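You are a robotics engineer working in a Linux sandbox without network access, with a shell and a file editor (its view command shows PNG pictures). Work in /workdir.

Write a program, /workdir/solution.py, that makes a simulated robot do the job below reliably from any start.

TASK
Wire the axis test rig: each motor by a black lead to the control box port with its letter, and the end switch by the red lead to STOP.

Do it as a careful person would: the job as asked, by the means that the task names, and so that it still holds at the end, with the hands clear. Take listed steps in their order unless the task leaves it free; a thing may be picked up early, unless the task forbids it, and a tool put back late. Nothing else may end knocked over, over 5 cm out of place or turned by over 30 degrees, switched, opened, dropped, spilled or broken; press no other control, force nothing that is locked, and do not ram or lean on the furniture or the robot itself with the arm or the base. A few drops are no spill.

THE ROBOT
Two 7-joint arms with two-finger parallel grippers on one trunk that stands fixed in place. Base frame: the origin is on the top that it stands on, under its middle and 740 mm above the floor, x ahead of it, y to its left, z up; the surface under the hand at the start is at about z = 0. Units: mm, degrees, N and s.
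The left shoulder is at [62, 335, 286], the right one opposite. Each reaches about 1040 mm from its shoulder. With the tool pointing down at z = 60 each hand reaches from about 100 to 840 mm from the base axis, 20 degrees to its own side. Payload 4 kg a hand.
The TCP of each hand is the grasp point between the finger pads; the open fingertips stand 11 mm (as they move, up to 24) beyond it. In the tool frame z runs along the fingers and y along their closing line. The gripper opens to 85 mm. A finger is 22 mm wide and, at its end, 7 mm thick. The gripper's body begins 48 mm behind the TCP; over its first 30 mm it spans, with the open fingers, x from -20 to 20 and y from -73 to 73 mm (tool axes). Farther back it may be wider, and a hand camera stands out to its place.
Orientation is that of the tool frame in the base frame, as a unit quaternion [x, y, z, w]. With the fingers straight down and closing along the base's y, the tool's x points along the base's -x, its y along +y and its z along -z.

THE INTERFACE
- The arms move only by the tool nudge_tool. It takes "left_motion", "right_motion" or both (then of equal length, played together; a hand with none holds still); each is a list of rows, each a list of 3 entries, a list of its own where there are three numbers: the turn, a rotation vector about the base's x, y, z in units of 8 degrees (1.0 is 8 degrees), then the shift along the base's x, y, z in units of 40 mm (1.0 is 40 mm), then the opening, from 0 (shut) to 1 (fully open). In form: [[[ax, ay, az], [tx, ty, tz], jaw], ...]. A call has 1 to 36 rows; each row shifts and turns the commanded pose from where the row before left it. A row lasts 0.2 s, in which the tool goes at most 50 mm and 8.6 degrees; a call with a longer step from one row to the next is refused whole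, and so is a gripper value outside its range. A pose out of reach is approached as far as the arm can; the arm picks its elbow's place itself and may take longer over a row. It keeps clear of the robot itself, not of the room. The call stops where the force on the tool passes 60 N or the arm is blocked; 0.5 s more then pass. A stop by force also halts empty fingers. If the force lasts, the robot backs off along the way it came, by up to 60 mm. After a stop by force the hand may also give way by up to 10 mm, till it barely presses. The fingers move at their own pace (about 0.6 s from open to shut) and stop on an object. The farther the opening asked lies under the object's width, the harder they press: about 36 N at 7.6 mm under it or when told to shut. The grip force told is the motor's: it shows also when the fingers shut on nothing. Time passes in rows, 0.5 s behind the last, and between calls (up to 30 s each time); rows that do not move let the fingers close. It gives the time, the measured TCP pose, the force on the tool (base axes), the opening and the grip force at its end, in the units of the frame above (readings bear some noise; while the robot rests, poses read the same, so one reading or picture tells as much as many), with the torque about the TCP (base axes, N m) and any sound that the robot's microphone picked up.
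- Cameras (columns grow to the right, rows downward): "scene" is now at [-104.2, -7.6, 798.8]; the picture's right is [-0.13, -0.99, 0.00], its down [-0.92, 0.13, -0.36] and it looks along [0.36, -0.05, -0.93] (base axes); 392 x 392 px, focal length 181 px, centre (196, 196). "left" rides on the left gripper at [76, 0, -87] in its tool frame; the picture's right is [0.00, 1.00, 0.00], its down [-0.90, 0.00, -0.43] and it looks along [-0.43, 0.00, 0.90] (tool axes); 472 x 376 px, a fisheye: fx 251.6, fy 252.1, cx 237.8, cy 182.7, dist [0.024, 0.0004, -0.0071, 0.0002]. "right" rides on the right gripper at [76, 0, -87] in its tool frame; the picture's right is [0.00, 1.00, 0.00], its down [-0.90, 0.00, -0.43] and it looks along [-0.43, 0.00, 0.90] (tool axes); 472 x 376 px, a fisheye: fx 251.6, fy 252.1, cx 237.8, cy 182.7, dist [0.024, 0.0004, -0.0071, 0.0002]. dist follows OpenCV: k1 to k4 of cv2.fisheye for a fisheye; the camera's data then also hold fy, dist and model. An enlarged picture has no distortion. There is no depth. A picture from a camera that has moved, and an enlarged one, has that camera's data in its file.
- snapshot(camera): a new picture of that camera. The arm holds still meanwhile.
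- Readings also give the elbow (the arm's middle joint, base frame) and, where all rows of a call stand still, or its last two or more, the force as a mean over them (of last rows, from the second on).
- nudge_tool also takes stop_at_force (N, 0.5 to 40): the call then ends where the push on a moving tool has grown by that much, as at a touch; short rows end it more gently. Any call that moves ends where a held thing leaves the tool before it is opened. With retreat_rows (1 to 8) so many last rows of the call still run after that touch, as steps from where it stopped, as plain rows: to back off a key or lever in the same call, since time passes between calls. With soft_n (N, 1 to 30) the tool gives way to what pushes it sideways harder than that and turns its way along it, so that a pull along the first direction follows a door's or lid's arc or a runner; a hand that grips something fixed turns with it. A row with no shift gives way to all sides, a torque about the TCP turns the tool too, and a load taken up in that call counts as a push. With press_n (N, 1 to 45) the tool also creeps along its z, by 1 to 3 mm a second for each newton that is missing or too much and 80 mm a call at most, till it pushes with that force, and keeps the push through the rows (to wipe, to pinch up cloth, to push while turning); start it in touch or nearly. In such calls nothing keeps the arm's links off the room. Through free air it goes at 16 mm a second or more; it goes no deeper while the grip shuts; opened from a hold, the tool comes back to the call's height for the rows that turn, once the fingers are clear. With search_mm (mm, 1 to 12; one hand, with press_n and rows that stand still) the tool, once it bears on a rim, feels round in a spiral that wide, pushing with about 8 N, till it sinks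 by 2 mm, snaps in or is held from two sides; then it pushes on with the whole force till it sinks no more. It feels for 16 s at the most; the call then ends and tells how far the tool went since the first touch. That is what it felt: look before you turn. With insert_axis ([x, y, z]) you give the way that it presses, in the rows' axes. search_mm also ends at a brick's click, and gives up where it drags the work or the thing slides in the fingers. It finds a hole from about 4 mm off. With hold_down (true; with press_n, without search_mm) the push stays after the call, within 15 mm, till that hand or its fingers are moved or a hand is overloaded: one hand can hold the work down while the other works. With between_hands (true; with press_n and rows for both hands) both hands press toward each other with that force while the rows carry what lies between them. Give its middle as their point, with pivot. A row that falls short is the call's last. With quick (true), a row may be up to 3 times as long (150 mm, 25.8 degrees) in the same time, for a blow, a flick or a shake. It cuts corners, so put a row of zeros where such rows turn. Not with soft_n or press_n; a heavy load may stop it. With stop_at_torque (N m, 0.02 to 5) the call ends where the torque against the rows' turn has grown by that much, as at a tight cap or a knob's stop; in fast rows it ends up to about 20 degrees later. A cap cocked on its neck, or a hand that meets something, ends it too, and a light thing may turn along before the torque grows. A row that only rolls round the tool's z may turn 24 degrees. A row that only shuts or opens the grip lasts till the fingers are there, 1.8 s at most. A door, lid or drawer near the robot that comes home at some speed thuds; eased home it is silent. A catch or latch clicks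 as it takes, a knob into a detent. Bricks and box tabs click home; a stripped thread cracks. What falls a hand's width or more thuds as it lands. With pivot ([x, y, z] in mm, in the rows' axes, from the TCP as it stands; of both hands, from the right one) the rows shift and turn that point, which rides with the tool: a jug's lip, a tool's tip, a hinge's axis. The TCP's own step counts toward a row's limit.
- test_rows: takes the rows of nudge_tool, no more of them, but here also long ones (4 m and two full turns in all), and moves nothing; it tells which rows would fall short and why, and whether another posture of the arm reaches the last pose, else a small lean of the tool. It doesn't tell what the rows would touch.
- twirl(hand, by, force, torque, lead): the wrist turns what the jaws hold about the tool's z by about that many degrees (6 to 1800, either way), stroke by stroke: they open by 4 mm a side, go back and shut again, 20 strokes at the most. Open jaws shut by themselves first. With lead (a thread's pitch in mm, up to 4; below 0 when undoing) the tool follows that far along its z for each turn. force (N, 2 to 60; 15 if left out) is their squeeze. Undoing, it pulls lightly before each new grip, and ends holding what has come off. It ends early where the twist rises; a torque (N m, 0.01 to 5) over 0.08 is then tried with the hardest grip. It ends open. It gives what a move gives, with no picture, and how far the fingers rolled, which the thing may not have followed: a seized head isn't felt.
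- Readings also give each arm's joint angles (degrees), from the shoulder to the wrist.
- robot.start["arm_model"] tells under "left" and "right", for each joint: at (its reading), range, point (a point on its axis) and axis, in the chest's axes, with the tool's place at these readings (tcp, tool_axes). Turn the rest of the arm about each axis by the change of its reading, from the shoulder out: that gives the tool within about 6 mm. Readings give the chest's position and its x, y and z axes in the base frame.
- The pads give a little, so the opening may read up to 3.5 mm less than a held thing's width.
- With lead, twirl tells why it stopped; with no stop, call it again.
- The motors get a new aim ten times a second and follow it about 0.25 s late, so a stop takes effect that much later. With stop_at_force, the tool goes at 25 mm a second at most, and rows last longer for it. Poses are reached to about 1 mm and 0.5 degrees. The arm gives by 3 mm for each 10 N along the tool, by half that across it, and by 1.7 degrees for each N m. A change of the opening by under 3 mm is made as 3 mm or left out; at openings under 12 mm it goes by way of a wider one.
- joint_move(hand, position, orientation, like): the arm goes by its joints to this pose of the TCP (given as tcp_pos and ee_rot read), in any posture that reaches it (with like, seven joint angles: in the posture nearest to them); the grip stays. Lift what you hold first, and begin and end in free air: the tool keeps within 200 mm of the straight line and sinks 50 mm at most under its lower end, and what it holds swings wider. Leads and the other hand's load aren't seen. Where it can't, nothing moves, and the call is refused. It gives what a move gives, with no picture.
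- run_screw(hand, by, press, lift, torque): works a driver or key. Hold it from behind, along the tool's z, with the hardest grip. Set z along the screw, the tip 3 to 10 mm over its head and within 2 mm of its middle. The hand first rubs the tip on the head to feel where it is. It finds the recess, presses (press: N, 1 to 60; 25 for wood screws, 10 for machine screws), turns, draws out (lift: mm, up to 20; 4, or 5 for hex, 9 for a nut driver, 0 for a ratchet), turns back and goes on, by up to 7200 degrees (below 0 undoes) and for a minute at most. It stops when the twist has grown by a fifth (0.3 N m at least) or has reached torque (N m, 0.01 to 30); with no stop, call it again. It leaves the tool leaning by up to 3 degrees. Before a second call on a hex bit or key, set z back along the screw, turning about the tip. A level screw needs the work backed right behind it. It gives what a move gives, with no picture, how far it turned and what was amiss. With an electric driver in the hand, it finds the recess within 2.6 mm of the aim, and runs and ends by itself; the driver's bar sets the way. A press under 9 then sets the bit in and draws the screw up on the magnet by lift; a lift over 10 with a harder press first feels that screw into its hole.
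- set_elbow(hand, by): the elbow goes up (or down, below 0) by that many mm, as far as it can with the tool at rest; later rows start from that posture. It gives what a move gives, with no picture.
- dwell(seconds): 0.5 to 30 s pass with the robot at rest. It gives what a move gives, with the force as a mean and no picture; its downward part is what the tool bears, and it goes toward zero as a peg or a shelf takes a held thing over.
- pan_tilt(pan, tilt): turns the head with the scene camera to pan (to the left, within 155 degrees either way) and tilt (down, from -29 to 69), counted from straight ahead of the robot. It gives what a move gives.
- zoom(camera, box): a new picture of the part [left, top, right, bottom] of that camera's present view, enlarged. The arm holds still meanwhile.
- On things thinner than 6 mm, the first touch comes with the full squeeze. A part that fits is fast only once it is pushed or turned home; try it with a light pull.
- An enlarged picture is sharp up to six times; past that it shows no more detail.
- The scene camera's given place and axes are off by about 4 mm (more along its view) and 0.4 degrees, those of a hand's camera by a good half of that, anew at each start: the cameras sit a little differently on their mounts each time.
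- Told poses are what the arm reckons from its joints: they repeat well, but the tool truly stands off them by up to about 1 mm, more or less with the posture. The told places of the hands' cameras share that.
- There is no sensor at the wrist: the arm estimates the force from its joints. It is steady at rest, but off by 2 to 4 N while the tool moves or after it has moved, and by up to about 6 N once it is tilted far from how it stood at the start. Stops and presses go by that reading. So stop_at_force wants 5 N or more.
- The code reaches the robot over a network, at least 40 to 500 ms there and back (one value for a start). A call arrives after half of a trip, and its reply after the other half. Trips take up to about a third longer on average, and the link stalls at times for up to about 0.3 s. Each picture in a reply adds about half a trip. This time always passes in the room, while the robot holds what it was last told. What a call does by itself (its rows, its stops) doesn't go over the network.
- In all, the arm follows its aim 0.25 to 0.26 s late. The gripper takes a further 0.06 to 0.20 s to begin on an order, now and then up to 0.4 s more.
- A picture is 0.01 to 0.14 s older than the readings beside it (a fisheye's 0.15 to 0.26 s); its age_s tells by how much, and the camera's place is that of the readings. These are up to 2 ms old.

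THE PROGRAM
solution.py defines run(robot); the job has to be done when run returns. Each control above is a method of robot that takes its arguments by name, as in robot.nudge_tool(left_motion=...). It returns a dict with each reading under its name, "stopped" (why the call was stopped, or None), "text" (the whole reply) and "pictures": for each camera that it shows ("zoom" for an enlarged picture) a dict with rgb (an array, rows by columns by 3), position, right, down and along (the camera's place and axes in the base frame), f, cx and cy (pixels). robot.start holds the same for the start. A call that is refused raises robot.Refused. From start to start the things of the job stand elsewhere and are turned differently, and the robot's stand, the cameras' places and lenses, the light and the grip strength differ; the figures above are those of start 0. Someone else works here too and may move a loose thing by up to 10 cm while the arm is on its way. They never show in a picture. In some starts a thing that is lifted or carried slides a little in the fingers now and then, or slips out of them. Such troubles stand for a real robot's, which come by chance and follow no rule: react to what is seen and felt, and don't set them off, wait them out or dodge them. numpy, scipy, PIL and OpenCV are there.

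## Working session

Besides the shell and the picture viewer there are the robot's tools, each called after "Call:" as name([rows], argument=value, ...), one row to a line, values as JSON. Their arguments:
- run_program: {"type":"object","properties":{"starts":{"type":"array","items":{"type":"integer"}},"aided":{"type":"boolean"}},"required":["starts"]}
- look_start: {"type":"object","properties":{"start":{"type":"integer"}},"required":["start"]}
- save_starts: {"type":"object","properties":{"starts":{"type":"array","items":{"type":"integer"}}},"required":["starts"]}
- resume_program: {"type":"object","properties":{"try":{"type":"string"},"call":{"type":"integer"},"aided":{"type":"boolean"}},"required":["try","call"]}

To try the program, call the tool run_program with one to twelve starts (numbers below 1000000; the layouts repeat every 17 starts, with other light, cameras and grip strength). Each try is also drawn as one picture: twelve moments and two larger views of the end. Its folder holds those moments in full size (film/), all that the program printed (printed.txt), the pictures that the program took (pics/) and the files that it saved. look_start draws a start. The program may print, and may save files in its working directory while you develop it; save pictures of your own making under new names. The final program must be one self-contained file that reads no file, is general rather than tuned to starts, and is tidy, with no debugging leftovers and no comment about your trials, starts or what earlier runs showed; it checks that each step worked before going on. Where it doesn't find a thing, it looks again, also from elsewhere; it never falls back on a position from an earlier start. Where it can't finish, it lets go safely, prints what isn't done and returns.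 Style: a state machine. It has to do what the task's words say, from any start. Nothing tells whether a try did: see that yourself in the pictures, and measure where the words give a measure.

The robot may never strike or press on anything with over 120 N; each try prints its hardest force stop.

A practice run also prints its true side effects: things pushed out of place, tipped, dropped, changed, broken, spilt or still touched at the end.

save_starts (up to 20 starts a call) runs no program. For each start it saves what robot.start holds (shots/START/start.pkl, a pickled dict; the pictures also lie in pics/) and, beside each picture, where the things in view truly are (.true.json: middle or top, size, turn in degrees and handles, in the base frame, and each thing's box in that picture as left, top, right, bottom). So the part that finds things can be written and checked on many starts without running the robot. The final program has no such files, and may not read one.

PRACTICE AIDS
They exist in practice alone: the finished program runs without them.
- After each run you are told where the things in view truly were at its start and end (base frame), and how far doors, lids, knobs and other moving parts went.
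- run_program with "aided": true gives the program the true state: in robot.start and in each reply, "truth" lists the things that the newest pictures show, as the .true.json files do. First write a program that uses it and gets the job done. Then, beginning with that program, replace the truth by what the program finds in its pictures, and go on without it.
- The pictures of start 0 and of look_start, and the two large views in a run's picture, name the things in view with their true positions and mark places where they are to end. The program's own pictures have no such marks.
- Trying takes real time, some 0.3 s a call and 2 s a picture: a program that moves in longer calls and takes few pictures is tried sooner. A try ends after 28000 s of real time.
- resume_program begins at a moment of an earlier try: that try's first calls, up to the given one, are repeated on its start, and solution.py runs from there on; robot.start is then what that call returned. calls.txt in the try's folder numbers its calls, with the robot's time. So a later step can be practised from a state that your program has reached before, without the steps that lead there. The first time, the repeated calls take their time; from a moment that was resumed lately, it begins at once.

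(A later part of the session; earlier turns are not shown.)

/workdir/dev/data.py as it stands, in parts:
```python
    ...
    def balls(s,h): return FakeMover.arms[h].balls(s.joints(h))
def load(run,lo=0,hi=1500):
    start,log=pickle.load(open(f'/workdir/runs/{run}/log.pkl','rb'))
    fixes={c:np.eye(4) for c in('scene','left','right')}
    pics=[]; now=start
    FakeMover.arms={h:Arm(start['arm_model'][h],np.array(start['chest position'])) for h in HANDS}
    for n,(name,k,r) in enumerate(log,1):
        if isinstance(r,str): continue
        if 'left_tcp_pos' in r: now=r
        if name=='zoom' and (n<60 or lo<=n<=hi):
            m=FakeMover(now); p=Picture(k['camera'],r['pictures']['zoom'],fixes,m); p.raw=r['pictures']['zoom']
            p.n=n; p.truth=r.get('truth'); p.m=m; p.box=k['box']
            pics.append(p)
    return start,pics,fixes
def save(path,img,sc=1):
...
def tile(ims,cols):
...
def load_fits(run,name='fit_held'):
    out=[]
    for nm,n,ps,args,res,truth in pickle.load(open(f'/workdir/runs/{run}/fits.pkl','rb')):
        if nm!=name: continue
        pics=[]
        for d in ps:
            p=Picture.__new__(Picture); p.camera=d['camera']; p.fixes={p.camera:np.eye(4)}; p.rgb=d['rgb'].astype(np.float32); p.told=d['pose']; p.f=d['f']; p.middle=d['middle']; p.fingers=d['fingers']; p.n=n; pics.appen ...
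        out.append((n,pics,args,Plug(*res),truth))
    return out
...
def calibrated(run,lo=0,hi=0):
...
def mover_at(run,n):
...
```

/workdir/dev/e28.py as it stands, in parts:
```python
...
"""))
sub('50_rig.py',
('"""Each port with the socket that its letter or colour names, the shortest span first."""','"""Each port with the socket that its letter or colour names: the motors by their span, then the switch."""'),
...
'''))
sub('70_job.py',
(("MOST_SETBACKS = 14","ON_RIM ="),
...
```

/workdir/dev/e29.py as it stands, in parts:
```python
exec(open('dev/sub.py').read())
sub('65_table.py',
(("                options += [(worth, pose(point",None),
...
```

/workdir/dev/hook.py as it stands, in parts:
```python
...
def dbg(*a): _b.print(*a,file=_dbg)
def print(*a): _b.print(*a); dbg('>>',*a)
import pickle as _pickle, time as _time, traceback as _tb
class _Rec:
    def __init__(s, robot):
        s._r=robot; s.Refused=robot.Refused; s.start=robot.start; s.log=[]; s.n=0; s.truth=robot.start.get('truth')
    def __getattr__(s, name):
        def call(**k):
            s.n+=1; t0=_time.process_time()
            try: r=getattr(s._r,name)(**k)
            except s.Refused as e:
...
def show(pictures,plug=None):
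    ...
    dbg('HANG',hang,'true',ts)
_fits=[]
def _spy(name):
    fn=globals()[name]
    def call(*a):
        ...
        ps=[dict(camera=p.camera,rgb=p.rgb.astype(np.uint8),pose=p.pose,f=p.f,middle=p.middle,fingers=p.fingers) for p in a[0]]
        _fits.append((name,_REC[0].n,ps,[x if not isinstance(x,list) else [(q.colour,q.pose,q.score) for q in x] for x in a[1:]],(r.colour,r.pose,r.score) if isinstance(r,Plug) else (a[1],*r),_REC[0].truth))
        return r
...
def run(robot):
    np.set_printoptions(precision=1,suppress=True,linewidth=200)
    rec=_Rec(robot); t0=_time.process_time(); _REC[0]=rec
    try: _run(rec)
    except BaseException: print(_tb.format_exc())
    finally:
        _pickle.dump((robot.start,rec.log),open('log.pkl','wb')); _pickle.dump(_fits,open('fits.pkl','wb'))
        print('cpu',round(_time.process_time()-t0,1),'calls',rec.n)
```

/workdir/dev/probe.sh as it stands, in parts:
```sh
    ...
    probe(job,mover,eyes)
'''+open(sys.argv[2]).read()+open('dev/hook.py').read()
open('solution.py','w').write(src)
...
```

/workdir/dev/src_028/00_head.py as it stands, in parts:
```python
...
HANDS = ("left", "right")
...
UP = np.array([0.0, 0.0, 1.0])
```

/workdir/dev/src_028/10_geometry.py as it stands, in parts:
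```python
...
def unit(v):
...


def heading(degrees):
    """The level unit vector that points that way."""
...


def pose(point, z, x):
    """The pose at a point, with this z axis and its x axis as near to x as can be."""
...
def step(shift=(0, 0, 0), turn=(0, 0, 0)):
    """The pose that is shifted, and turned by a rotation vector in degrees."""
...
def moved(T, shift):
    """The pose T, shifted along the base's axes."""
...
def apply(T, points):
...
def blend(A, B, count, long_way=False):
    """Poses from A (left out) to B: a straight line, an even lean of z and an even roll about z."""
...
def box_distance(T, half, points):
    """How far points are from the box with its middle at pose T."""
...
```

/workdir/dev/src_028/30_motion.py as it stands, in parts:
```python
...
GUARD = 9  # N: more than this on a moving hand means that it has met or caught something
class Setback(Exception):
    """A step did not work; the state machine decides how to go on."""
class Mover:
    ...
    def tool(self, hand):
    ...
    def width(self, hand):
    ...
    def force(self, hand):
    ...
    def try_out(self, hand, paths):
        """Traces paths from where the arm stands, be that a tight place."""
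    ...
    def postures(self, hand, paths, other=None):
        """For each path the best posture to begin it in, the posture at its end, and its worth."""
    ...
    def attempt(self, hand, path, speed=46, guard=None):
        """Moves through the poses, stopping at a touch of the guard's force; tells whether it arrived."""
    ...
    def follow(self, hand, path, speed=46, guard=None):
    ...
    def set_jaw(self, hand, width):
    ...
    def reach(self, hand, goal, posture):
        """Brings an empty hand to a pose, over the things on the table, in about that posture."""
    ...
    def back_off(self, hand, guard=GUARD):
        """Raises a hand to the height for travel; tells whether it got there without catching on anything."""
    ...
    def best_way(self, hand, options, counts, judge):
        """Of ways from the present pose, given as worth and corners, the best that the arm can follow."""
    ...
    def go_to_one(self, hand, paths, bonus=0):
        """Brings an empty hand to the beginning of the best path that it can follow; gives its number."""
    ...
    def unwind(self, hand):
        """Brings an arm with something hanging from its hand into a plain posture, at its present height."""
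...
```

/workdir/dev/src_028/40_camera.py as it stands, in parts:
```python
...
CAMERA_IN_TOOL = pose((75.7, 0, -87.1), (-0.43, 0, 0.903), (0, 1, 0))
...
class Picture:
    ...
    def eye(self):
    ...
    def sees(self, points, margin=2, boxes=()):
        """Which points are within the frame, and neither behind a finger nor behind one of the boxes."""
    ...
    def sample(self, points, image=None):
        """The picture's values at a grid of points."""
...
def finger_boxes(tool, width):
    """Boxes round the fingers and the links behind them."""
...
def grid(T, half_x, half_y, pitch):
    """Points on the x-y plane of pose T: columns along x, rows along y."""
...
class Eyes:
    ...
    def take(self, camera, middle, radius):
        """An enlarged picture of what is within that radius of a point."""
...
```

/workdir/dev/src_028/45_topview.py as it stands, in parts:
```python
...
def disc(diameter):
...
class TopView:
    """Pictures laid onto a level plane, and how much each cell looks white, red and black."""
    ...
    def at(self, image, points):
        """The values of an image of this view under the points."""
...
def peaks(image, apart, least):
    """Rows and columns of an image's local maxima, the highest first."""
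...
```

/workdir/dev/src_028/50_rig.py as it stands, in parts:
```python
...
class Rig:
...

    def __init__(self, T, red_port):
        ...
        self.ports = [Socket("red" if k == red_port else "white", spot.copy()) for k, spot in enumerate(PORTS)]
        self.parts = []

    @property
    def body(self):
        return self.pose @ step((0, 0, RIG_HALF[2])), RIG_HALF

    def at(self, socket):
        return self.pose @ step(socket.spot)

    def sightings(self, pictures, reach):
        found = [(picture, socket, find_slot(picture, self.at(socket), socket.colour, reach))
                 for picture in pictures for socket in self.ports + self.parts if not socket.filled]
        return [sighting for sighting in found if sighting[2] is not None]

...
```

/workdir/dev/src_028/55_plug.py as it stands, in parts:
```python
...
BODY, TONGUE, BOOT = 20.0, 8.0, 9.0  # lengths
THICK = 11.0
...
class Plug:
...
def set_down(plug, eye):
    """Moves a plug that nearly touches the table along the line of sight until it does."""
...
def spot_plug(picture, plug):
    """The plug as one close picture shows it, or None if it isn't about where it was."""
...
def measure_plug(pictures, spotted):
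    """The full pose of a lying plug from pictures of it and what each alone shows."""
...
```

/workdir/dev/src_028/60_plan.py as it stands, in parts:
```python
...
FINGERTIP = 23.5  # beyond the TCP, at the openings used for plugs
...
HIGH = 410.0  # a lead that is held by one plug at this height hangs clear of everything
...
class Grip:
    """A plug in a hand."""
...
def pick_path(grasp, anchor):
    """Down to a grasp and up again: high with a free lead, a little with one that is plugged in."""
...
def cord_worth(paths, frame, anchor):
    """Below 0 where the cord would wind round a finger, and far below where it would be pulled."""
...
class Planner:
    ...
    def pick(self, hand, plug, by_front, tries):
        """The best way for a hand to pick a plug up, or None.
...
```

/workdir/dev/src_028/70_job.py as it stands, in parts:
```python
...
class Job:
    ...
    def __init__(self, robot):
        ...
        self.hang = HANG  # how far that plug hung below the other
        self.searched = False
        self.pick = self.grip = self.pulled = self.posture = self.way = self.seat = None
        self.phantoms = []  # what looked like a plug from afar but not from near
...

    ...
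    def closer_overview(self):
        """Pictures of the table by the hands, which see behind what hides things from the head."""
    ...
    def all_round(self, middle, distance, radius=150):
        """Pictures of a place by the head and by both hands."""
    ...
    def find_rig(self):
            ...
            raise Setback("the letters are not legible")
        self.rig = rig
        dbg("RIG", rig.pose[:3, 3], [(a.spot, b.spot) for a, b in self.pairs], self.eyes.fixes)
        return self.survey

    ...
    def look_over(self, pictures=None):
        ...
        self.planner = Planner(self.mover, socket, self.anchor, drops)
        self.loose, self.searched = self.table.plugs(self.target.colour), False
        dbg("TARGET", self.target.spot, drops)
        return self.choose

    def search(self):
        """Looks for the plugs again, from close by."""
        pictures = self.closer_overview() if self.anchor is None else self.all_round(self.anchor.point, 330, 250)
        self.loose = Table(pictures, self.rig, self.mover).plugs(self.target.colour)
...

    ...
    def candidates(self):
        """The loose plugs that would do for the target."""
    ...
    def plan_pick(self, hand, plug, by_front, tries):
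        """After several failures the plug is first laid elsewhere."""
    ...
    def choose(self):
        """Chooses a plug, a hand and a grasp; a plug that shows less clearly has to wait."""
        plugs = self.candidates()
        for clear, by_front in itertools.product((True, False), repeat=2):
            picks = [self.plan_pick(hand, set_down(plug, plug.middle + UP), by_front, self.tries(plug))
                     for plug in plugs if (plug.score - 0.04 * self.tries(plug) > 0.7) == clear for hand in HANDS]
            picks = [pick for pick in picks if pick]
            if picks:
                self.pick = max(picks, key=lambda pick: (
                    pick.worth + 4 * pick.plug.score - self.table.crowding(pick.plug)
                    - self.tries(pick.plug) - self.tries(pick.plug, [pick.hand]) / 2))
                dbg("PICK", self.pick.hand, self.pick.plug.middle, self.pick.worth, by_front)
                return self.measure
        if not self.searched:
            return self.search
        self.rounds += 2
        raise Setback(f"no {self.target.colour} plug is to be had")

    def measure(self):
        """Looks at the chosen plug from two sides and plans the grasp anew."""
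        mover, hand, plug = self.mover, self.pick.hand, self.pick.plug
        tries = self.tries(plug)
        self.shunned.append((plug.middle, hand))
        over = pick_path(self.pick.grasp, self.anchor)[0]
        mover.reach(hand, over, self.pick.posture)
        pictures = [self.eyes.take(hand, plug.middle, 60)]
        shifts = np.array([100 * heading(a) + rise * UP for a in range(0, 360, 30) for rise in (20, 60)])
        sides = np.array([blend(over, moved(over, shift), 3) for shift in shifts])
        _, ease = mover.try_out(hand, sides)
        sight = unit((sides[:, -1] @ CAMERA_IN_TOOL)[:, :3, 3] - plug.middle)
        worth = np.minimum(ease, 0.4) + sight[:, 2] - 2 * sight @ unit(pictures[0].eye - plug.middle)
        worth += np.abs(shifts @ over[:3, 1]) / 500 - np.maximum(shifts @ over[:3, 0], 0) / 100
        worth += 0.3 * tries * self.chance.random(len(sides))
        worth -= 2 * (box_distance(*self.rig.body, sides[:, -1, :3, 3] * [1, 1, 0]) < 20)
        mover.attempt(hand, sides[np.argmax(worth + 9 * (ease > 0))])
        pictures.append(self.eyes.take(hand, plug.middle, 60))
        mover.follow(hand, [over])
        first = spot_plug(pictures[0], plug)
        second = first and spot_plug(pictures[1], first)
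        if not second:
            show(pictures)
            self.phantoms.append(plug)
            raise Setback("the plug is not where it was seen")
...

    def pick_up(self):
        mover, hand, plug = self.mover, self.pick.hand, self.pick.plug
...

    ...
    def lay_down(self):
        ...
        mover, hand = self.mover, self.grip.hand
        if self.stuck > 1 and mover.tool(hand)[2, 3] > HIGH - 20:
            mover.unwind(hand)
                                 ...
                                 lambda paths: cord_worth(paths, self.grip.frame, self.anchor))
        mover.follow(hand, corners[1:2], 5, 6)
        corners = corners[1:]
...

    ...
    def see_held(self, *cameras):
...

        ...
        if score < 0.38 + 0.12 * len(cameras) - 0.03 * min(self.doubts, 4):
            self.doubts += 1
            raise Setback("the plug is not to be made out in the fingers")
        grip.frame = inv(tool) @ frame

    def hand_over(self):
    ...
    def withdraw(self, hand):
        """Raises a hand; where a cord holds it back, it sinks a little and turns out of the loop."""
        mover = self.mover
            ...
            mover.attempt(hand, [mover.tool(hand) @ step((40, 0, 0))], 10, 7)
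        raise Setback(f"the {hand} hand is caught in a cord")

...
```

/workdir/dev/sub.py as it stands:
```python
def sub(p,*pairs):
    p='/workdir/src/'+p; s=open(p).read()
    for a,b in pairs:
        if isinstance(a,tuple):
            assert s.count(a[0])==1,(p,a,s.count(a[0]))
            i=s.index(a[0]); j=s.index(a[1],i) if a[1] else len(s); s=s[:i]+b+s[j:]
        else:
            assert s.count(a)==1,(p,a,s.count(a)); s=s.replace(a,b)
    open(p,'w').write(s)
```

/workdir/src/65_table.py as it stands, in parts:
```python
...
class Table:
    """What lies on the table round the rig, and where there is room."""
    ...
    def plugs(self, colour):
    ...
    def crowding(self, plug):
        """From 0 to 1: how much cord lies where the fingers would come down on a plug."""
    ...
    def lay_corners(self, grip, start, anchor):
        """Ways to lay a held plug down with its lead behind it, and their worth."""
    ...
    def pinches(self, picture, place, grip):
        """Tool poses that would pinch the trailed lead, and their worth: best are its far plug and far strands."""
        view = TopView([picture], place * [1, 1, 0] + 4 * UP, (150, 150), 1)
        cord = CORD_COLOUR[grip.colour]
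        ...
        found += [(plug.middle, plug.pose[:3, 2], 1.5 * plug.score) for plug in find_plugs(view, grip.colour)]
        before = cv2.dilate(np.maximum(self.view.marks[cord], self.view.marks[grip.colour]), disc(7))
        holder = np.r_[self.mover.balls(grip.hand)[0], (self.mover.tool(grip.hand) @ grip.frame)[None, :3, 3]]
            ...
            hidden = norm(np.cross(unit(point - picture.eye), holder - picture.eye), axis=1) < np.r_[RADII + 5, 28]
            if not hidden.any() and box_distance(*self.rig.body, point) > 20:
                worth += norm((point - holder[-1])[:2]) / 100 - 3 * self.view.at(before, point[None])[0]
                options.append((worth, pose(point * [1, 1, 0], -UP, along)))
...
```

View /workdir/dev/a.png

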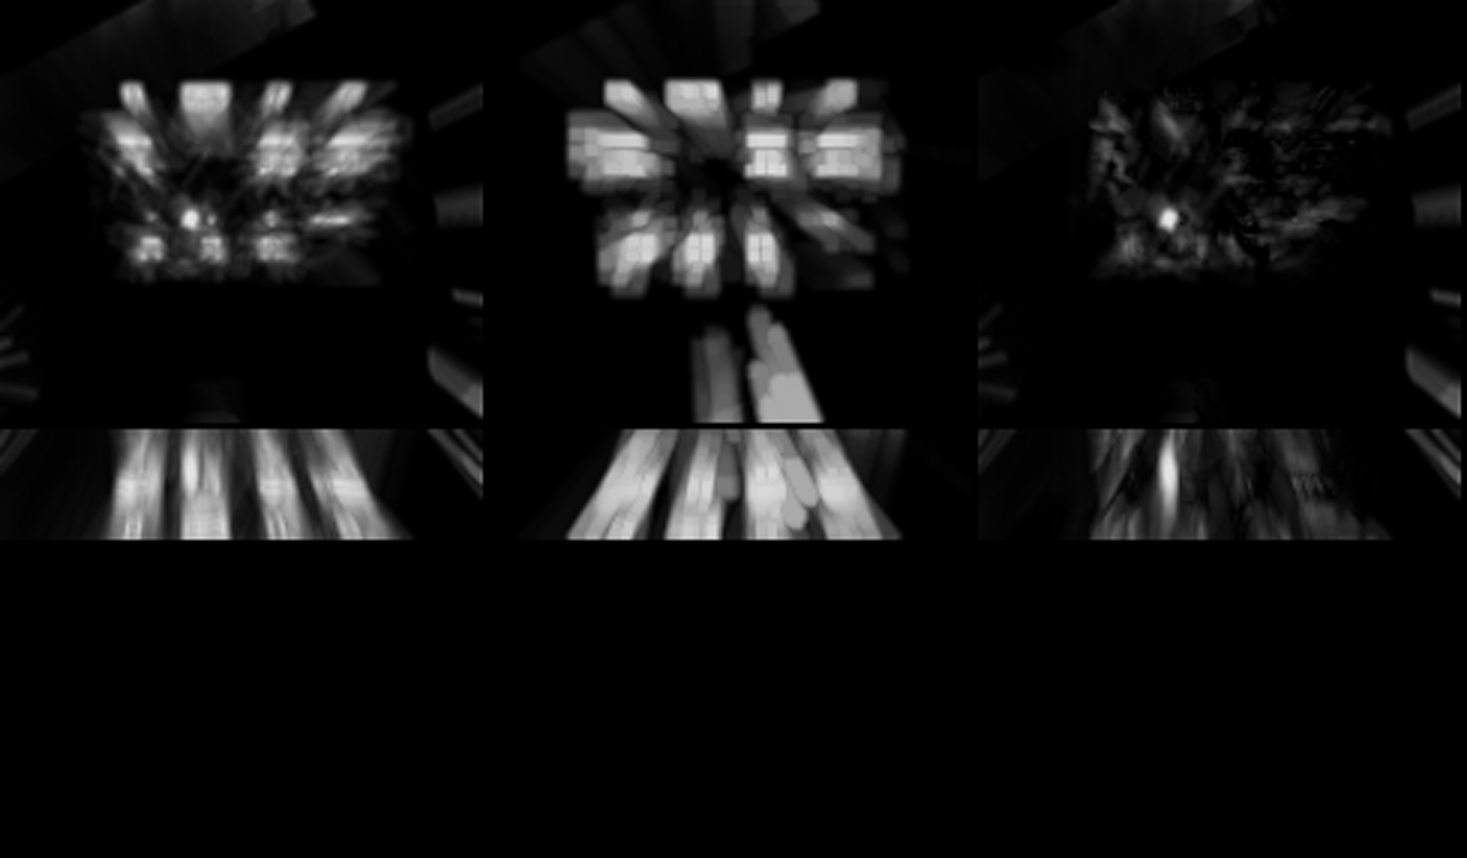

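```bash
cd /workdir; cat > dev/e30.py <<'EOF'
exec(open('dev/sub.py').read())
open('src/67_stray.py','w').write('''

# ---------------------------------------------------------------- stray plugs
# A plug may come to rest on the rig, or stand on its tip. It is then found as a lump of its colour in space.

CELL = 3.0


def lumps(pictures, colour, spots):
    """For a block of spots, the share of the pictures that show a plug's colour there."""
    middle = spots.mean((0, 1, 2))
    total, count = np.zeros((2,) + spots.shape[:3], np.float32)
    for picture in pictures:
        view = TopView([picture], middle, (330, 330), 1.5)
        rays = spots - picture.eye
        level = picture.eye + rays * (middle[2] - picture.eye[2]) / rays[..., 2:]
        seen = view.at(np.float32(view.seen), level)
        total += seen * view.at(cv2.morphologyEx(view.marks[colour], cv2.MORPH_OPEN, disc(6 / view.pitch)), level)
        count += seen
    return ndimage.uniform_filter(total / (count + 1), 3)


def find_strays(pictures, rig, colour, near):
    """The lumps of a plug's colour round a point that the bare rig did not have, as plugs."""
    local = np.moveaxis(np.mgrid[-240:240:CELL, -240:240:CELL, 6:105:CELL], 0, -1)
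    local += apply(inv(rig.pose), near) * [1, 1, 0]
    spots = apply(rig.pose, local)
    bare, stood = rig.bare
    known = ndimage.maximum_filter(lumps(bare, colour, apply(stood, local)), 3)
    new = lumps(pictures, colour, spots) - known * (box_distance(*rig.body, spots * [1, 1, 0]) < 10)
    new -= ndimage.uniform_filter(np.maximum(new, 0), (17, 17, 1))
    for socket in rig.ports + rig.parts:
        new[box_distance(rig.at(socket), (14, 16, 60), spots) < 0] *= not socket.filled
    found = []
    for row, column in peaks(new.max(2), 20 / CELL, 0.2):
        layer = new[row, column].argmax()
        ring = spots[:, :, layer] - spots[row, column, layer]
        weights = np.maximum(new[:, :, layer] - 0.1, 0) * (norm(ring, axis=-1) < 20)
        shift = np.average(ring, (0, 1), weights)
        along = np.linalg.eigh(np.einsum("ij,ijk,ijl", weights, ring - shift, ring - shift))[1][:, -1]
        T = pose(spots[row, column, layer] + shift, along, UP) @ step((0, 0, BODY / 2))
        found.append(Plug(colour, T, new[row, column, layer]))
    return found
''')
EOF
python dev/e30.py; cat > dev/t33.py <<'EOF'
exec(open('/workdir/dev/data.py').read())
run=sys.argv[1]
for spec in sys.argv[2:]:
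    lo,hi,col=spec.split(','); lo=int(lo); hi=int(hi)
    start,pics,fixes,rig,ok=calibrated(run,lo,hi)
    P0=[pics[6]]
    for p in pics[7:]:
        if p.camera=='scene': break
        P0.append(p)
    P=[p for p in pics if lo<=p.n<=hi]; rig.bare=P0,rig.pose
    m,truth=mover_at(run,hi)
    T=[t for t in truth if t['name'].endswith('plug') and (t['name'][0]=='m')==(col=='white')]
    for s in rig.ports+rig.parts: s.filled=any(norm(t['centre']-apply(rig.at(s),(0,0,10)))<8 for t in truth if t['name'].endswith('plug'))
    t0=time.time()
    f=find_strays(P,rig,col,apply(rig.pose,(0,67,90)))
    print(run,spec,len(P),round(time.time()-t0,1))
    for p in f[:4]:
        t=min(T,key=lambda t:norm(t['centre']-p.middle))
        print('   ',apply(inv(rig.pose),p.middle).round(),round(float(p.score),2),'off',(p.middle-t['centre']).round(),'yaw',round(np.degrees(np.arctan2(p.pose[1,2],p.pose[0,2]))),{k:v for k,v in t.items() if k in('turn','yaw','turn_deg')})
    del pics,P,P0
EOF
timeout 500 python dev/t33.py 028_start26 539,574,white 583,617,white 308,341,white;  timeout 500 python dev/t33.py 028_start24 942,977,red 1083,1120,red 1490,1523,red 1490,1523,white
```

```text
028_start26 539,574,white 9 4.1
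    [-51.  38.  75.] 0.8 off [3. 3. 6.] yaw 60 {'yaw': 47.0}
    [100.  39.  60.] 0.39 off [-10.  74.  -6.] yaw 142 {'yaw': 119.0}
    [236. 217.  66.] 0.37 off [-231.  108.   -0.] yaw -155 {'yaw': 119.0}
    [ -5. 291.   6.] 0.32 off [-209.  -85.  -60.] yaw 134 {'yaw': -61.0}
028_start26 583,617,white 9 4.0
    [-50.  38.  72.] 0.8 off [3. 4. 3.] yaw 48 {'yaw': 47.0}
    [101.  39.  57.] 0.39 off [-10.  75.  -9.] yaw 140 {'yaw': 119.0}
    [235. 217.  72.] 0.37 off [-232.  108.    6.] yaw -155 {'yaw': 119.0}
    [-42. -86.  15.] 0.35 off [ 27.  91. -63.] yaw 125 {'yaw': 119.0}
028_start26 308,341,white 9 4.1
    [-118.  127.   21.] 0.78 off [ 2. -2.  7.] yaw 73 {'yaw': 0.0}
    [-90.  38.  54.] 0.39 off [ 53. -38. -12.] yaw 170 {'yaw': -62.0}
    [-92.  67.   6.] 0.38 off [41. 50. -8.] yaw -164 {'yaw': 0.0}
    [-41. -85.  15.] 0.37 off [ 95. -36. -63.] yaw 132 {'yaw': -63.0}
028_start24 942,977,red 9 3.9
    [ 79. 111.  21.] 0.69 off [-1. -4. 15.] yaw 126 {'yaw': 56.0}
    [-14. -23. 102.] 0.29 off [-103.   93.   35.] yaw 90 {'yaw': 98.0}
    [139. 106. 102.] 0.23 off [ 45. -44.  35.] yaw 137 {'yaw': 98.0}
    [-48. -47.   6.] 0.23 off [-130.  123.  -61.] yaw 80 {'yaw': 98.0}
028_start24 1083,1120,red 9 3.7
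    [ 51. 123.  12.] 0.7 off [-2.  1.  4.] yaw 117 {'yaw': -89.0}
    [143. 123.  33.] 0.35 off [ 62. -45. -34.] yaw 168 {'yaw': 97.0}
    [123. 105. 102.] 0.32 off [ 41. -28.  35.] yaw 154 {'yaw': 97.0}
    [-12. -23. 102.] 0.28 off [-102.   90.   35.] yaw 97 {'yaw': 97.0}
028_start24 1490,1523,red 9 3.0
    [84. 49. 75.] 0.38 off [-11.   3.   8.] yaw 97 {'yaw': 98.0}
    [-34.  43. 102.] 0.28 off [77.  5. 41.] yaw 46 {'yaw': -86.0}
    [-42. -47.  18.] 0.24 off [-13.   1. -43.] yaw 0 {'yaw': -86.0}
    [17. 48. 96.] 0.22 off [-20.  69.  29.] yaw 51 {'yaw': 98.0}
028_start24 1490,1523,white 9 3.0
    [-104.  -37.   87.] 0.37 off [-14. -10.   7.] yaw 91 {'yaw': 96.0}
    [  24. -123.   93.] 0.35 off [-97.  -5.  13.] yaw 106 {'yaw': -84.0}
    [ 92. -50.  60.] 0.32 off [-25.   9. -19.] yaw 88 {'yaw': -86.0}
    [ 21. -37.  93.] 0.32 off [-12.   9.  13.] yaw 93 {'yaw': -84.0}
```

```bash
cd /workdir; cat > dev/t34.py <<'EOF'
exec(open('/workdir/dev/data.py').read())
P0,P,rig,truth=pickle.load(open('dev/f_028_start26_539.pkl','rb'))
ims=[]
for z in (12,56):
    acc=[]
    for p in P0[1:]:
        pts=grid(rig.pose@step((0,0,z)),170,115,0.5); im=p.sample(pts); s=p.sees(pts)[...,None]; acc.append(np.where(s,im,np.nan))
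    im=np.nan_to_num(np.nanmedian(acc,axis=0))[::-1].astype(np.uint8).copy()
    for x in range(-150,151,50): cv2.line(im,(int((x+170)*2),0),(int((x+170)*2),12),(0,255,0),1)
    for y in range(-100,101,25): cv2.line(im,(0,int((115-y)*2)),(12,int((115-y)*2)),(0,255,0),1); cv2.putText(im,str(y),(14,int((115-y)*2)+4),0,.4,(0,255,0))
    ims.append(im)
save('dev/a.png',tile(ims,2))
EOF
timeout 200 python dev/t34.py 2>/dev/null; python - <<'EOF'
import json,glob
f=sorted(glob.glob('/workdir/shots/*/pics/*scene*.true.json')+glob.glob('/workdir/shots/*/*scene*.true.json'))[0]
d=json.load(open(f)); d=d if isinstance(d,list) else d.get('things',d)
for t in d: print({k:v for k,v in t.items() if k in('name','size','centre')})
EOF
```

```text
{'name': 'black motor lead', 'centre': [63.0, -110.0, 11.0]}
{'name': 'motor plug', 'centre': [75.0, -208.0, 6.0], 'size': [11.0, 16.0, 37.0]}
{'name': 'motor plug', 'centre': [35.0, -203.0, 6.0], 'size': [11.0, 16.0, 37.0]}
{'name': 'black motor lead', 'centre': [5.0, -199.0, 14.0]}
{'name': 'motor plug', 'centre': [-49.0, -279.0, 6.0], 'size': [11.0, 16.0, 37.0]}
{'name': 'black motor lead', 'centre': [419.0, 231.0, 6.0]}
{'name': 'motor plug', 'centre': [342.0, 173.0, 6.0], 'size': [11.0, 16.0, 37.0]}
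{'name': 'motor plug', 'centre': [323.0, 209.0, 6.0], 'size': [11.0, 16.0, 37.0]}
{'name': 'red switch lead', 'centre': [178.0, -171.0, 13.0]}
{'name': 'switch plug', 'centre': [164.0, -193.0, 6.0], 'size': [11.0, 13.0, 37.0]}
{'name': 'switch plug', 'centre': [126.0, -181.0, 6.0], 'size': [11.0, 13.0, 37.0]}
{'name': 'axis test rig', 'centre': [354.0, -158.0, 34.0], 'size': [300.0, 190.0, 68.0]}
{'name': 'yellow towel', 'centre': [253.0, -606.0, 19.0]}
```

View /workdir/dev/a.png

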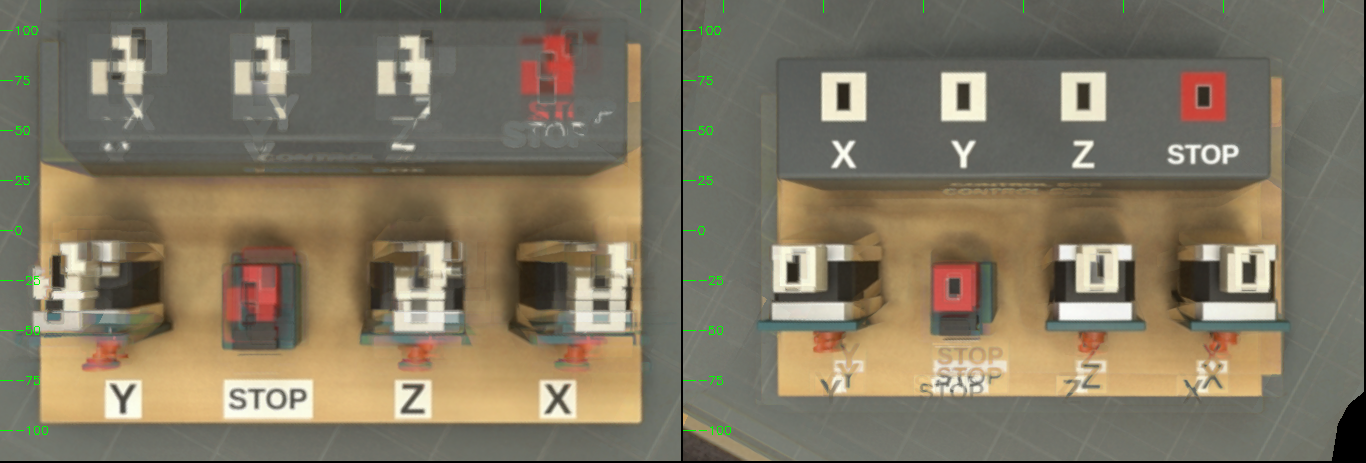

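```bash
cd /workdir; cat > dev/e31.py <<'EOF'
exec(open('dev/sub.py').read())
s=open('src/67_stray.py').read()
s+='''

def grabs(plug, rig):
    """Tool poses that come straight down on a plug, each with its worth and the fingers' opening."""
    cube = np.array(list(itertools.product((-1, 0, 1), repeat=3)))
    options = []
    for yaw in range(0, 360, 15):
        T = pose(plug.middle + (FINGERTIP - 3) * UP, -UP, heading(yaw))
        end_on = abs(T[:3, 1] @ plug.pose[:3, 2])
        opening = 30 + 22 * end_on
        fingers = np.concatenate([apply(box, half * cube) for box, half in finger_boxes(T, opening)])
        gap = min(box_distance(*solid, fingers).min() for solid in rig.solids)
        options.append((min(gap, 2) / 3 - end_on, T, opening))
    return options
'''
s=s.replace("CELL = 3.0\n","CELL = 3.0\nASLANT = pose(29 * UP, heading(0) - 1.3 * UP, UP)  # a tool pose in which a stray plug is laid down\n")
open('src/67_stray.py','w').write(s)
sub('50_rig.py',
("""        self.parts = []

    @property
""","""        self.parts = []
        self.bare = None  # pictures of it without leads, and its pose in them

    @property
"""),
("""    def at(self, socket):
""","""    @property
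    def solids(self):
        \"\"\"Boxes round the board, the control box, the motors, the switch and the seated plugs.\"\"\"
        boxes = [((0, 0, 6), (150, 95, 6)), ((0, 56, 28), (123, 30, 28))]
        boxes += [((x, -31, z / 2), (23, 25, z / 2)) for x, _, z in (socket.spot for socket in self.parts)]
        boxes += [(socket.spot + 15 * UP, (7, 9, 15)) for socket in self.ports + self.parts if socket.filled]
        return [(self.pose @ step(middle), np.array(half)) for middle, half in boxes]

    def at(self, socket):
"""))
sub('65_table.py',
("place * [1, 1, 0] + 4 * UP, (150, 150), 1)","place * [1, 1, 0] + 4 * UP, (130, 130), 1)"),
("before = cv2.dilate(np.maximum(self.view.marks[cord], self.view.marks[grip.colour]), disc(7))",
 "before = cv2.dilate(np.max(list(self.view.marks.values()), axis=0), disc(7))"),
("            if not hidden.any() and box_distance(*self.rig.body, point) > 20:\n",
 "            on_mat = self.view.at(self.margin, point[None])[0] > 5 and box_distance(*self.rig.body, point) > 20\n            if on_mat and norm((point - place)[:2]) < 125 and not hidden.any():\n"))
sub('70_job.py',
("        self.searched = False\n        self.pick","        self.sights = None  # the pictures of a search, once there has been one in this round\n        self.pick"),
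("        self.rig = rig\n","        self.rig, rig.bare = rig, (pictures, rig.pose)\n"),
("self.loose, self.searched = self.table.plugs(self.target.colour), False","self.loose, self.sights = self.table.plugs(self.target.colour), None"),
(("        pictures = self.closer_overview() if self.anchor is None","        return self.choose\n\n    def inspect"),
"""        self.sights = self.closer_overview() if self.anchor is None else self.all_round(self.anchor.point, 330, 250)
        self.loose = Table(self.sights, self.rig, self.mover).plugs(self.target.colour)
"""),
(("        plugs = self.candidates()\n        for clear","    def pick_up(self):"),
'''        plugs = self.candidates()
        tries = min(map(self.tries, plugs), default=0)
        if tries > 1 and not self.sights:
            return self.search
        if tries > 3 and tries % 2 == 0 and self.anchor:
            return self.fetch
        for clear, by_front in itertools.product((True, False), repeat=2):
            picks = [self.plan_pick(hand, set_down(plug, plug.middle + UP), by_front, self.tries(plug))
                     for plug in plugs if (plug.score - 0.04 * self.tries(plug) > 0.7) == clear for hand in HANDS]
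            picks = [pick for pick in picks if pick]
            if picks:
                self.pick = max(picks, key=lambda pick: (
                    pick.worth + 4 * pick.plug.score - self.table.crowding(pick.plug)
                    - self.tries(pick.plug) - self.tries(pick.plug, [pick.hand]) / 2))
                dbg("PICK", self.pick.hand, self.pick.plug.middle, self.pick.worth, by_front)
                return self.measure
        return self.search if not self.sights else self.fetch if self.anchor else self.find_none

    def find_none(self):
        """Forgets what was ruled out, so that the next round looks at everything again."""
        self.rounds += 1
        self.phantoms.clear()
        self.shunned += [(plug.middle, None) for plug in self.loose]
        raise Setback(f"no {self.target.colour} plug is to be had")

    def look_closely(self, hand, plug, tries):
        """The plug as a hand sees it from where it stands and from aside; None if there is no plug."""
        mover, over = self.mover, self.mover.tool(hand)
        pictures = [self.eyes.take(hand, plug.middle, 60)]
        shifts = np.array([100 * heading(a) + rise * UP for a in range(0, 360, 30) for rise in (20, 60)])
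        sides = np.array([blend(over, moved(over, shift), 3) for shift in shifts])
        _, ease = mover.try_out(hand, sides)
        sight = unit((sides[:, -1] @ CAMERA_IN_TOOL)[:, :3, 3] - plug.middle)
        worth = np.minimum(ease, 0.4) + sight[:, 2] - 2 * sight @ unit(pictures[0].eye - plug.middle)
        worth += np.abs(shifts @ over[:3, 1]) / 500 - np.maximum(shifts @ over[:3, 0], 0) / 100
        worth += 0.3 * tries * self.chance.random(len(sides))
        worth -= 2 * (box_distance(*self.rig.body, sides[:, -1, :3, 3] * [1, 1, 0]) < 20)
        guard = GUARD if box_distance(*self.rig.body, plug.middle) < 60 else None
        mover.attempt(hand, sides[np.argmax(worth + 9 * (ease > 0))], guard=guard)
        pictures.append(self.eyes.take(hand, plug.middle, 60))
        mover.follow(hand, [over], guard=guard)
        first = spot_plug(pictures[0], plug)
        second = first and spot_plug(pictures[1], first)
        found = second and measure_plug(pictures, [first, second])
        dbg("FIT lying", found and (found.score, found.pose[:3].T.ravel())); show(pictures, found)
        return found if found and found.score > 0.45 else None

    def measure(self):
        """Looks at the chosen plug from two sides and plans the grasp anew."""
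        hand, tries = self.pick.hand, self.tries(self.pick.plug)
        self.shunned.append((self.pick.plug.middle, hand))
        self.mover.reach(hand, pick_path(self.pick.grasp, self.anchor)[0], self.pick.posture)
        plug = self.look_closely(hand, self.pick.plug, tries)
        if not plug:
            self.phantoms.append(self.pick.plug)
            raise Setback("there is no plug where one was seen")
        if plug.score < 0.55:
            raise Setback("the plug's outline is unclear")
        self.pick = (self.pick.by_front and self.plan_pick(hand, plug, True, tries)
                     or self.plan_pick(hand, plug, False, tries))
        if not self.pick:
            raise Setback("the plug lies awkwardly for this hand")
        return self.pick_up

    def fetch(self):
        """Grabs a stray plug from straight above, to lay it on the table."""
        mover = self.mover
        strays = [plug for plug in find_strays(self.sights, self.rig, self.target.colour, self.anchor.point)
                  if plug.score > 0.42 and all(norm((plug.middle - other.middle)[:2]) > 15 for other in self.strangers)]
        dbg("STRAYS", [(p.middle, p.score) for p in strays])
        if not strays:
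            return self.find_none
        lump = max(strays, key=lambda plug: plug.score - 0.06 * self.tries(plug))
        tries, high = self.tries(lump), max(lump.middle[2] + 100, 150)

        def ways_to(plug):
            worth, poses, openings = map(np.array, zip(*grabs(plug, self.rig)))
            paths = np.array([[moved(T, UP * (z - T[2, 3])) for z in (high, max(T[2, 3], 90))] for T in poses])
            return paths, worth + 0.3 * tries * self.chance.random(len(worth)), poses, openings

        paths, worth, _, _ = ways_to(lump)
        hand = max(HANDS, key=lambda hand: (mover.postures(hand, paths)[2] + worth).max() - self.tries(lump, [hand]))
        self.shunned.append((lump.middle, hand))
        mover.go_to_one(hand, paths, worth)
        seen = self.look_closely(hand, lump, tries)
        plug = seen if seen and seen.score > 0.6 and norm(seen.middle - lump.middle) < 22 else lump
        paths, worth, poses, openings = ways_to(plug)
        if not mover.back_off(hand):
            raise Setback(f"the {hand} hand has caught on something")
        k = mover.go_to_one(hand, paths, worth)
        mover.set_jaw(hand, openings[k])
        mover.attempt(hand, [moved(poses[k], -UP * min(2 if plug is seen else 18, plug.middle[2] - 3))], 4, 6)
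        mover.set_jaw(hand, 0)
        dbg("GRAB", plug.middle, plug is seen, worth[k], mover.tool(hand)[:3, 3], mover.width(hand))
        if mover.width(hand) < THICK - 2.5:
            raise Setback("the fingers missed the stray plug")
        grip = Grip(hand, plug.colour, inv(mover.tool(hand)) @ plug.pose, 0, ASLANT)
        mover.follow(hand, paths[k, :1], 4, 6)
        self.grip = grip
        return self.lay_down

'''),
(("        if self.stuck > 1 and mover.tool(hand)[2, 3] > HIGH - 20:","        mover.follow(hand, corners[1:2], 5, 6)"),
'''
        def plan():
            options = self.table.lay_corners(self.grip, mover.tool(hand), self.anchor)
            return mover.best_way(hand, options, (4, 12, 2, 3, 1),
                                  lambda paths: cord_worth(paths, self.grip.frame, self.anchor))

        try:
            corners = plan()
        except Setback:
            if mover.tool(hand)[2, 3] < HIGH - 20:
                raise
            mover.unwind(hand)
            corners = plan()
'''),
("""            self.doubts += 1
            raise Setback("the plug is not to be made out in the fingers")
        grip.frame = inv(tool) @ frame
""","""            if len(cameras) > 1 or self.misses > 1:
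                self.doubts += 1
                raise Setback("the plug is not to be made out in the fingers")
        else:
            grip.frame = inv(tool) @ frame
"""),
("""        One camera alone tells less than two did, so then the old pose stands while it fits nearly as well.\"\"\"""",
"""        One camera alone tells less than two did. Then the old pose stands while it fits nearly as well,
        and at first also where a cord hides the plug.\"\"\""""),
(("        \"\"\"Raises a hand; where a cord holds it back","        raise Setback(f\"the {hand} hand is caught in a cord\")"),
'''        """Raises a hand; where a cord holds it back, it yields, sinks a little and turns out of the loop."""
        mover = self.mover
        for turn, lean in ((80, 0), (0, 35), (-140, 0), (0, -35), (140, 0), (80, 0)):
            if mover.back_off(hand, 6):
                return
            pull = mover.force(hand) * [1, 1, 0]
            dbg("SNAG", mover.force(hand), pull @ mover.tool(hand)[:3, :3])
            mover.attempt(hand, [moved(mover.tool(hand), np.clip(6 * pull, -20, 20) - 30 * UP)], 5, 7)
            side = 1 if self.anchor is None else -np.sign(apply(inv(mover.tool(hand)), self.anchor.point)[1])
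            mover.attempt(hand, [mover.tool(hand) @ step(turn=(side * lean, 0, side * turn))], 10, 7)
            ahead = -25 if pull @ mover.tool(hand)[:3, 0] < -2 else 40
            mover.attempt(hand, [mover.tool(hand) @ step((ahead, 0, 0))], 10, 7)
'''))
h=open('dev/hook.py').read()
h=h.replace("s.log=[]; s.n=0;","s.log=_Stream('log.pkl'); s.log.append(robot.start); s.n=0;")
h=h.replace("class _Rec:","class _Stream:\n    def __init__(s,name): s.f=open(name,'wb')\n    def append(s,x): _pickle.dump(x,s.f); s.f.flush()\nclass _Rec:")
h=h.replace("_fits=[]\n","_fits=[None]\n").replace("_fits.append((name","_fits[0].append((name")
h=h.replace("_REC[0]=rec\n","_REC[0]=rec; _fits[0]=_Stream('fits.pkl')\n")
h=h.replace("        _pickle.dump((robot.start,rec.log),open('log.pkl','wb')); _pickle.dump(_fits,open('fits.pkl','wb'))\n","")
h=h.replace("'calls',rec.n)","'calls',rec.n,'MB',__import__('resource').getrusage(0).ru_maxrss//1000)")
open('dev/hook.py','w').write(h)
d=open('dev/data.py').read()
d=d.replace("def load(run,","""def stream(path):
    with open(path,'rb') as f:
        while True:
            try: yield pickle.load(f)
            except (EOFError,pickle.UnpicklingError): return
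def read_log(run):
    it=stream(f'/workdir/runs/{run}/log.pkl'); first=next(it)
    return first if isinstance(first,tuple) else (first,list(it))
def read_fits(run):
    xs=list(stream(f'/workdir/runs/{run}/fits.pkl'))
    return xs[0] if xs and isinstance(xs[0],list) else xs
def load(run,""",1)
d=d.replace("start,log=pickle.load(open(f'/workdir/runs/{run}/log.pkl','rb'))","start,log=read_log(run)").replace("pickle.load(open(f'/workdir/runs/{run}/fits.pkl','rb'))","read_fits(run)")
open('dev/data.py','w').write(d)
EOF
python dev/e31.py && dev/build.sh; grep -n "searched" src/*.py; cat dev/probe.sh; cat dev/p_push.py | head -30
```

```text
#!/bin/bash
# probe.sh run file : build a solution for resume_program that runs the given snippet with job ready
cd /workdir
python - "$1" "$2" <<'P'
import pickle,sys,glob
start,log=pickle.load(open(f'runs/{sys.argv[1]}/log.pkl','rb'))
lens={c:{k:(v if k!='rgb' else None) for k,v in p.items() if k in('position','right','down','along','f','cx','cy','model','dist','rgb')} for c,p in start['pictures'].items()}
lens={c:{k:(list(map(float,v)) if hasattr(v,'__len__') and not isinstance(v,str) else v) for k,v in p.items()} for c,p in lens.items()}
src=''.join(open(f).read() for f in sorted(glob.glob('src/*.py')))
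src+=f'''
_ARM={start['arm_model']!r}
_LENS={lens!r}
def run(robot):
    robot.start['arm_model']=_ARM
    for c in _LENS: _LENS[c]['rgb']=np.zeros((392,392,3) if c=='scene' else (376,472,3))
    robot.start['pictures']=_LENS
    job=Job(robot); mover=job.mover; eyes=job.eyes
    for h in HANDS: mover.jaw[h]=min(1,mover.width(h)/85) if mover.now[h+'_gripper_force']<10 else 0
    probe(job,mover,eyes)
'''+open(sys.argv[2]).read()+open('dev/hook.py').read()
open('solution.py','w').write(src)
P
def probe(job,mover,eyes):
    hand='right'; mover.jaw[hand]=0
    ref=np.array([249.3,30.0,0]); idle=np.array([-0.7,-1.2,0.5])
    for push in (12,18,25,32,39,45):
        shift=(ref-mover.tool(hand)[:3,3]+0.15*(mover.force(hand)-idle))*[1,1,0]
        dbg(shift)
        mover.send(hand,[[[0,0,0],(shift/40/4).tolist(),0]]*4+[[[0,0,0],[0,0,0],0]]*6,press_n=push,insert_axis=[0,0,-1])
        if mover.snaps: break
```

```bash
cd /workdir; for s in 17 27 30; do echo == $s; grep -E "^(PUSH|TOUCH|START|SLOT|FIT held|COVERED|>> insert|TARGET)" runs/028_start$s/debug.txt | grep -B26 "does not go in" | cut -c1-130; done; echo; grep -h "^PUSH.*True" runs/028_*/debug.txt | awk '{print $2}' | sort -n | uniq -c
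```

```text
== 17
PUSH 12 {} [-0.1 -0.4 -5.6] False
PUSH 18 {} [-0.2 -0.4 -5.3] False
PUSH 25 {} [ 0.  -0.3  0.7] True
TARGET [-30.  67.  56.] [(np.float64(0.0), array([ 378.9, -422.4,  290. ])), (np.float64(-0.20049405797874864), array([ 368.5, -39
FIT held ('right', 'left') [53. 62. 64.] [-0.4  0.4  0. ] [-0.3  2.4 -6.8]
COVERED 9.459649162647134 0.2532677104379665
FIT held ('right', 'left') [68. 73. 72.] [-0.   0.   0.4] [-0.2  0.5  2.1]
FIT held ('right',) [76. 66. 64.] [ 0. -0.  0.] [-0.  0.  0.]
SLOTSCORE 0.9782513
SLOT [-0.2 -0.1  0. ]
START [  2.   -0.3 -12.3] [-0.2  0.4 -0.5]
TOUCH [ 1.   0.6 -5.9]
PUSH 12 {} [ 0.9  0.6 -5.6] False
PUSH 18 {} [ 0.7  0.6 -5.6] False
PUSH 25 {} [ 0.9  0.6 -5.5] False
FIT held ('right',) [72. 66. 65.] [-0.1 -0.1 -0. ] [-0.  -0.   0.1]
SLOTSCORE 0.9842887
SLOT [-0.2  0.   0. ]
START [  1.   -0.7 -11.9] [ 0. -0.  0.]
TOUCH [ 0.8  0.3 -5.6]
PUSH 12 {} [ 0.8  0.4 -5.6] False
PUSH 18 {} [ 0.8  0.3 -5.5] False
PUSH 25 {} [ 0.9  0.4 -5.4] False
PUSH 32 {} [ 0.6  0.1 -3.8] False
PUSH 39 {} [ 0.6  0.1 -0.7] False
PUSH 45 {} [-0.1  0.1 11.2] False
>> insert: the plug does not go in
== 27
FIT held ('right',) [75. 69. 68.] [-0.  -0.1 -0. ] [ 0.  -0.  -0.1]
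SLOTSCORE 0.99271274
SLOT [0.1 0.4 0. ]
START [ -0.1  -0.5 -12.1] [-0.1 -0.  -0.1]
TOUCH [-0.1  0.3 -6.6]
PUSH 12 {} [ 0.2 -0.1 -5.8] False
PUSH 18 {} [ 0.1 -0.1 -5.8] False
PUSH 25 {} [ 0.1 -0.  -5.8] False
FIT held ('right',) [77. 72. 71.] [-0.  -0.1 -0. ] [ 0.1  0.1 -0.1]
SLOTSCORE 0.9951433
SLOT [-0.1  0.3  0. ]
START [ -0.3   0.2 -12. ] [-0.1  0.1  0.3]
TOUCH [-0.  -0.3 -6.1]
PUSH 12 {} [ 0.1 -0.2 -6.1] False
PUSH 18 {} [-0.  -0.2 -6.1] False
PUSH 25 {} [ 0.1 -0.2 -6. ] False
FIT held ('right',) [72. 65. 66.] [0. 0. 0.] [ 0.1  0.1 -0. ]
SLOTSCORE 0.99273765
SLOT [-0.   0.6  0. ]
START [ -0.7   0.5 -12.3] [0.1 0.2 0.3]
TOUCH [ 0.6  0.2 -5.9]
PUSH 12 {} [ 0.5  0.2 -5.8] False
PUSH 18 {} [ 0.6  0.3 -5.8] False
PUSH 25 {} [ 0.6  0.3 -5.8] False
PUSH 32 {} [ 1.4 -0.2 -5.3] False
PUSH 39 {} [ 1.5 -0.2  6. ] False
>> insert: the plug does not go in
== 30
PUSH 12 {} [-0.7  0.2 -4.5] False
PUSH 18 {} [-0.9  0.2 -3.8] False
PUSH 25 {} [-0.6 -0.   0. ] True
TARGET [-90.  67.  56.] [(np.float64(0.0), array([451. , 232.4, 290. ])), (np.float64(-0.03232327723597739), array([446.7, 314.9, 
FIT held ('right', 'left') [67. 79. 78.] [-0.7  0.5 -0.1] [-1.  -1.6  2.7]
COVERED 6.275788302905916 0.02881363254558354
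FIT held ('right', 'left') [72. 75. 74.] [-0.1 -0.2  0.9] [ 0.9  0.5 -0.2]
FIT held ('right',) [74. 68. 67.] [-0.1 -0.  -0. ] [-0.1  0.1  0. ]
SLOTSCORE 0.99260455
SLOT [ 0.8 -0.1  0. ]
START [  0.1  -0.2 -12.1] [-0.2  0.4  0.2]
TOUCH [-0.3 -0.1 -6.7]
PUSH 12 {} [-0.4 -0.  -6.2] False
PUSH 18 {} [-0.3 -0.  -5.9] False
PUSH 25 {} [-1.   0.1 -5.4] False
FIT held ('right',) [68. 66. 64.] [-0.1  0.1 -0.1] [ 0.1  0.2 -0. ]
SLOTSCORE 0.98500043
SLOT [0.7 0.2 0. ]
START [ -0.    0.4 -12. ] [-0.2  0.2 -0.1]
TOUCH [ 0.1 -0.1 -6.5]
PUSH 12 {} [ 0.5 -0.  -5.5] False
PUSH 18 {} [ 0.6 -0.1 -5.5] False
PUSH 25 {} [-1.3  0.2 -4.5] False
PUSH 32 {} [-1.7 -0.  -3. ] False
PUSH 39 {} [-3.2  0.1 -0.2] False
PUSH 45 {} [-2.1 -0.   8.5] False
>> insert: the plug does not go in

      3 12
     41 18
     35 25
      5 32
      1 39
      1 45
```

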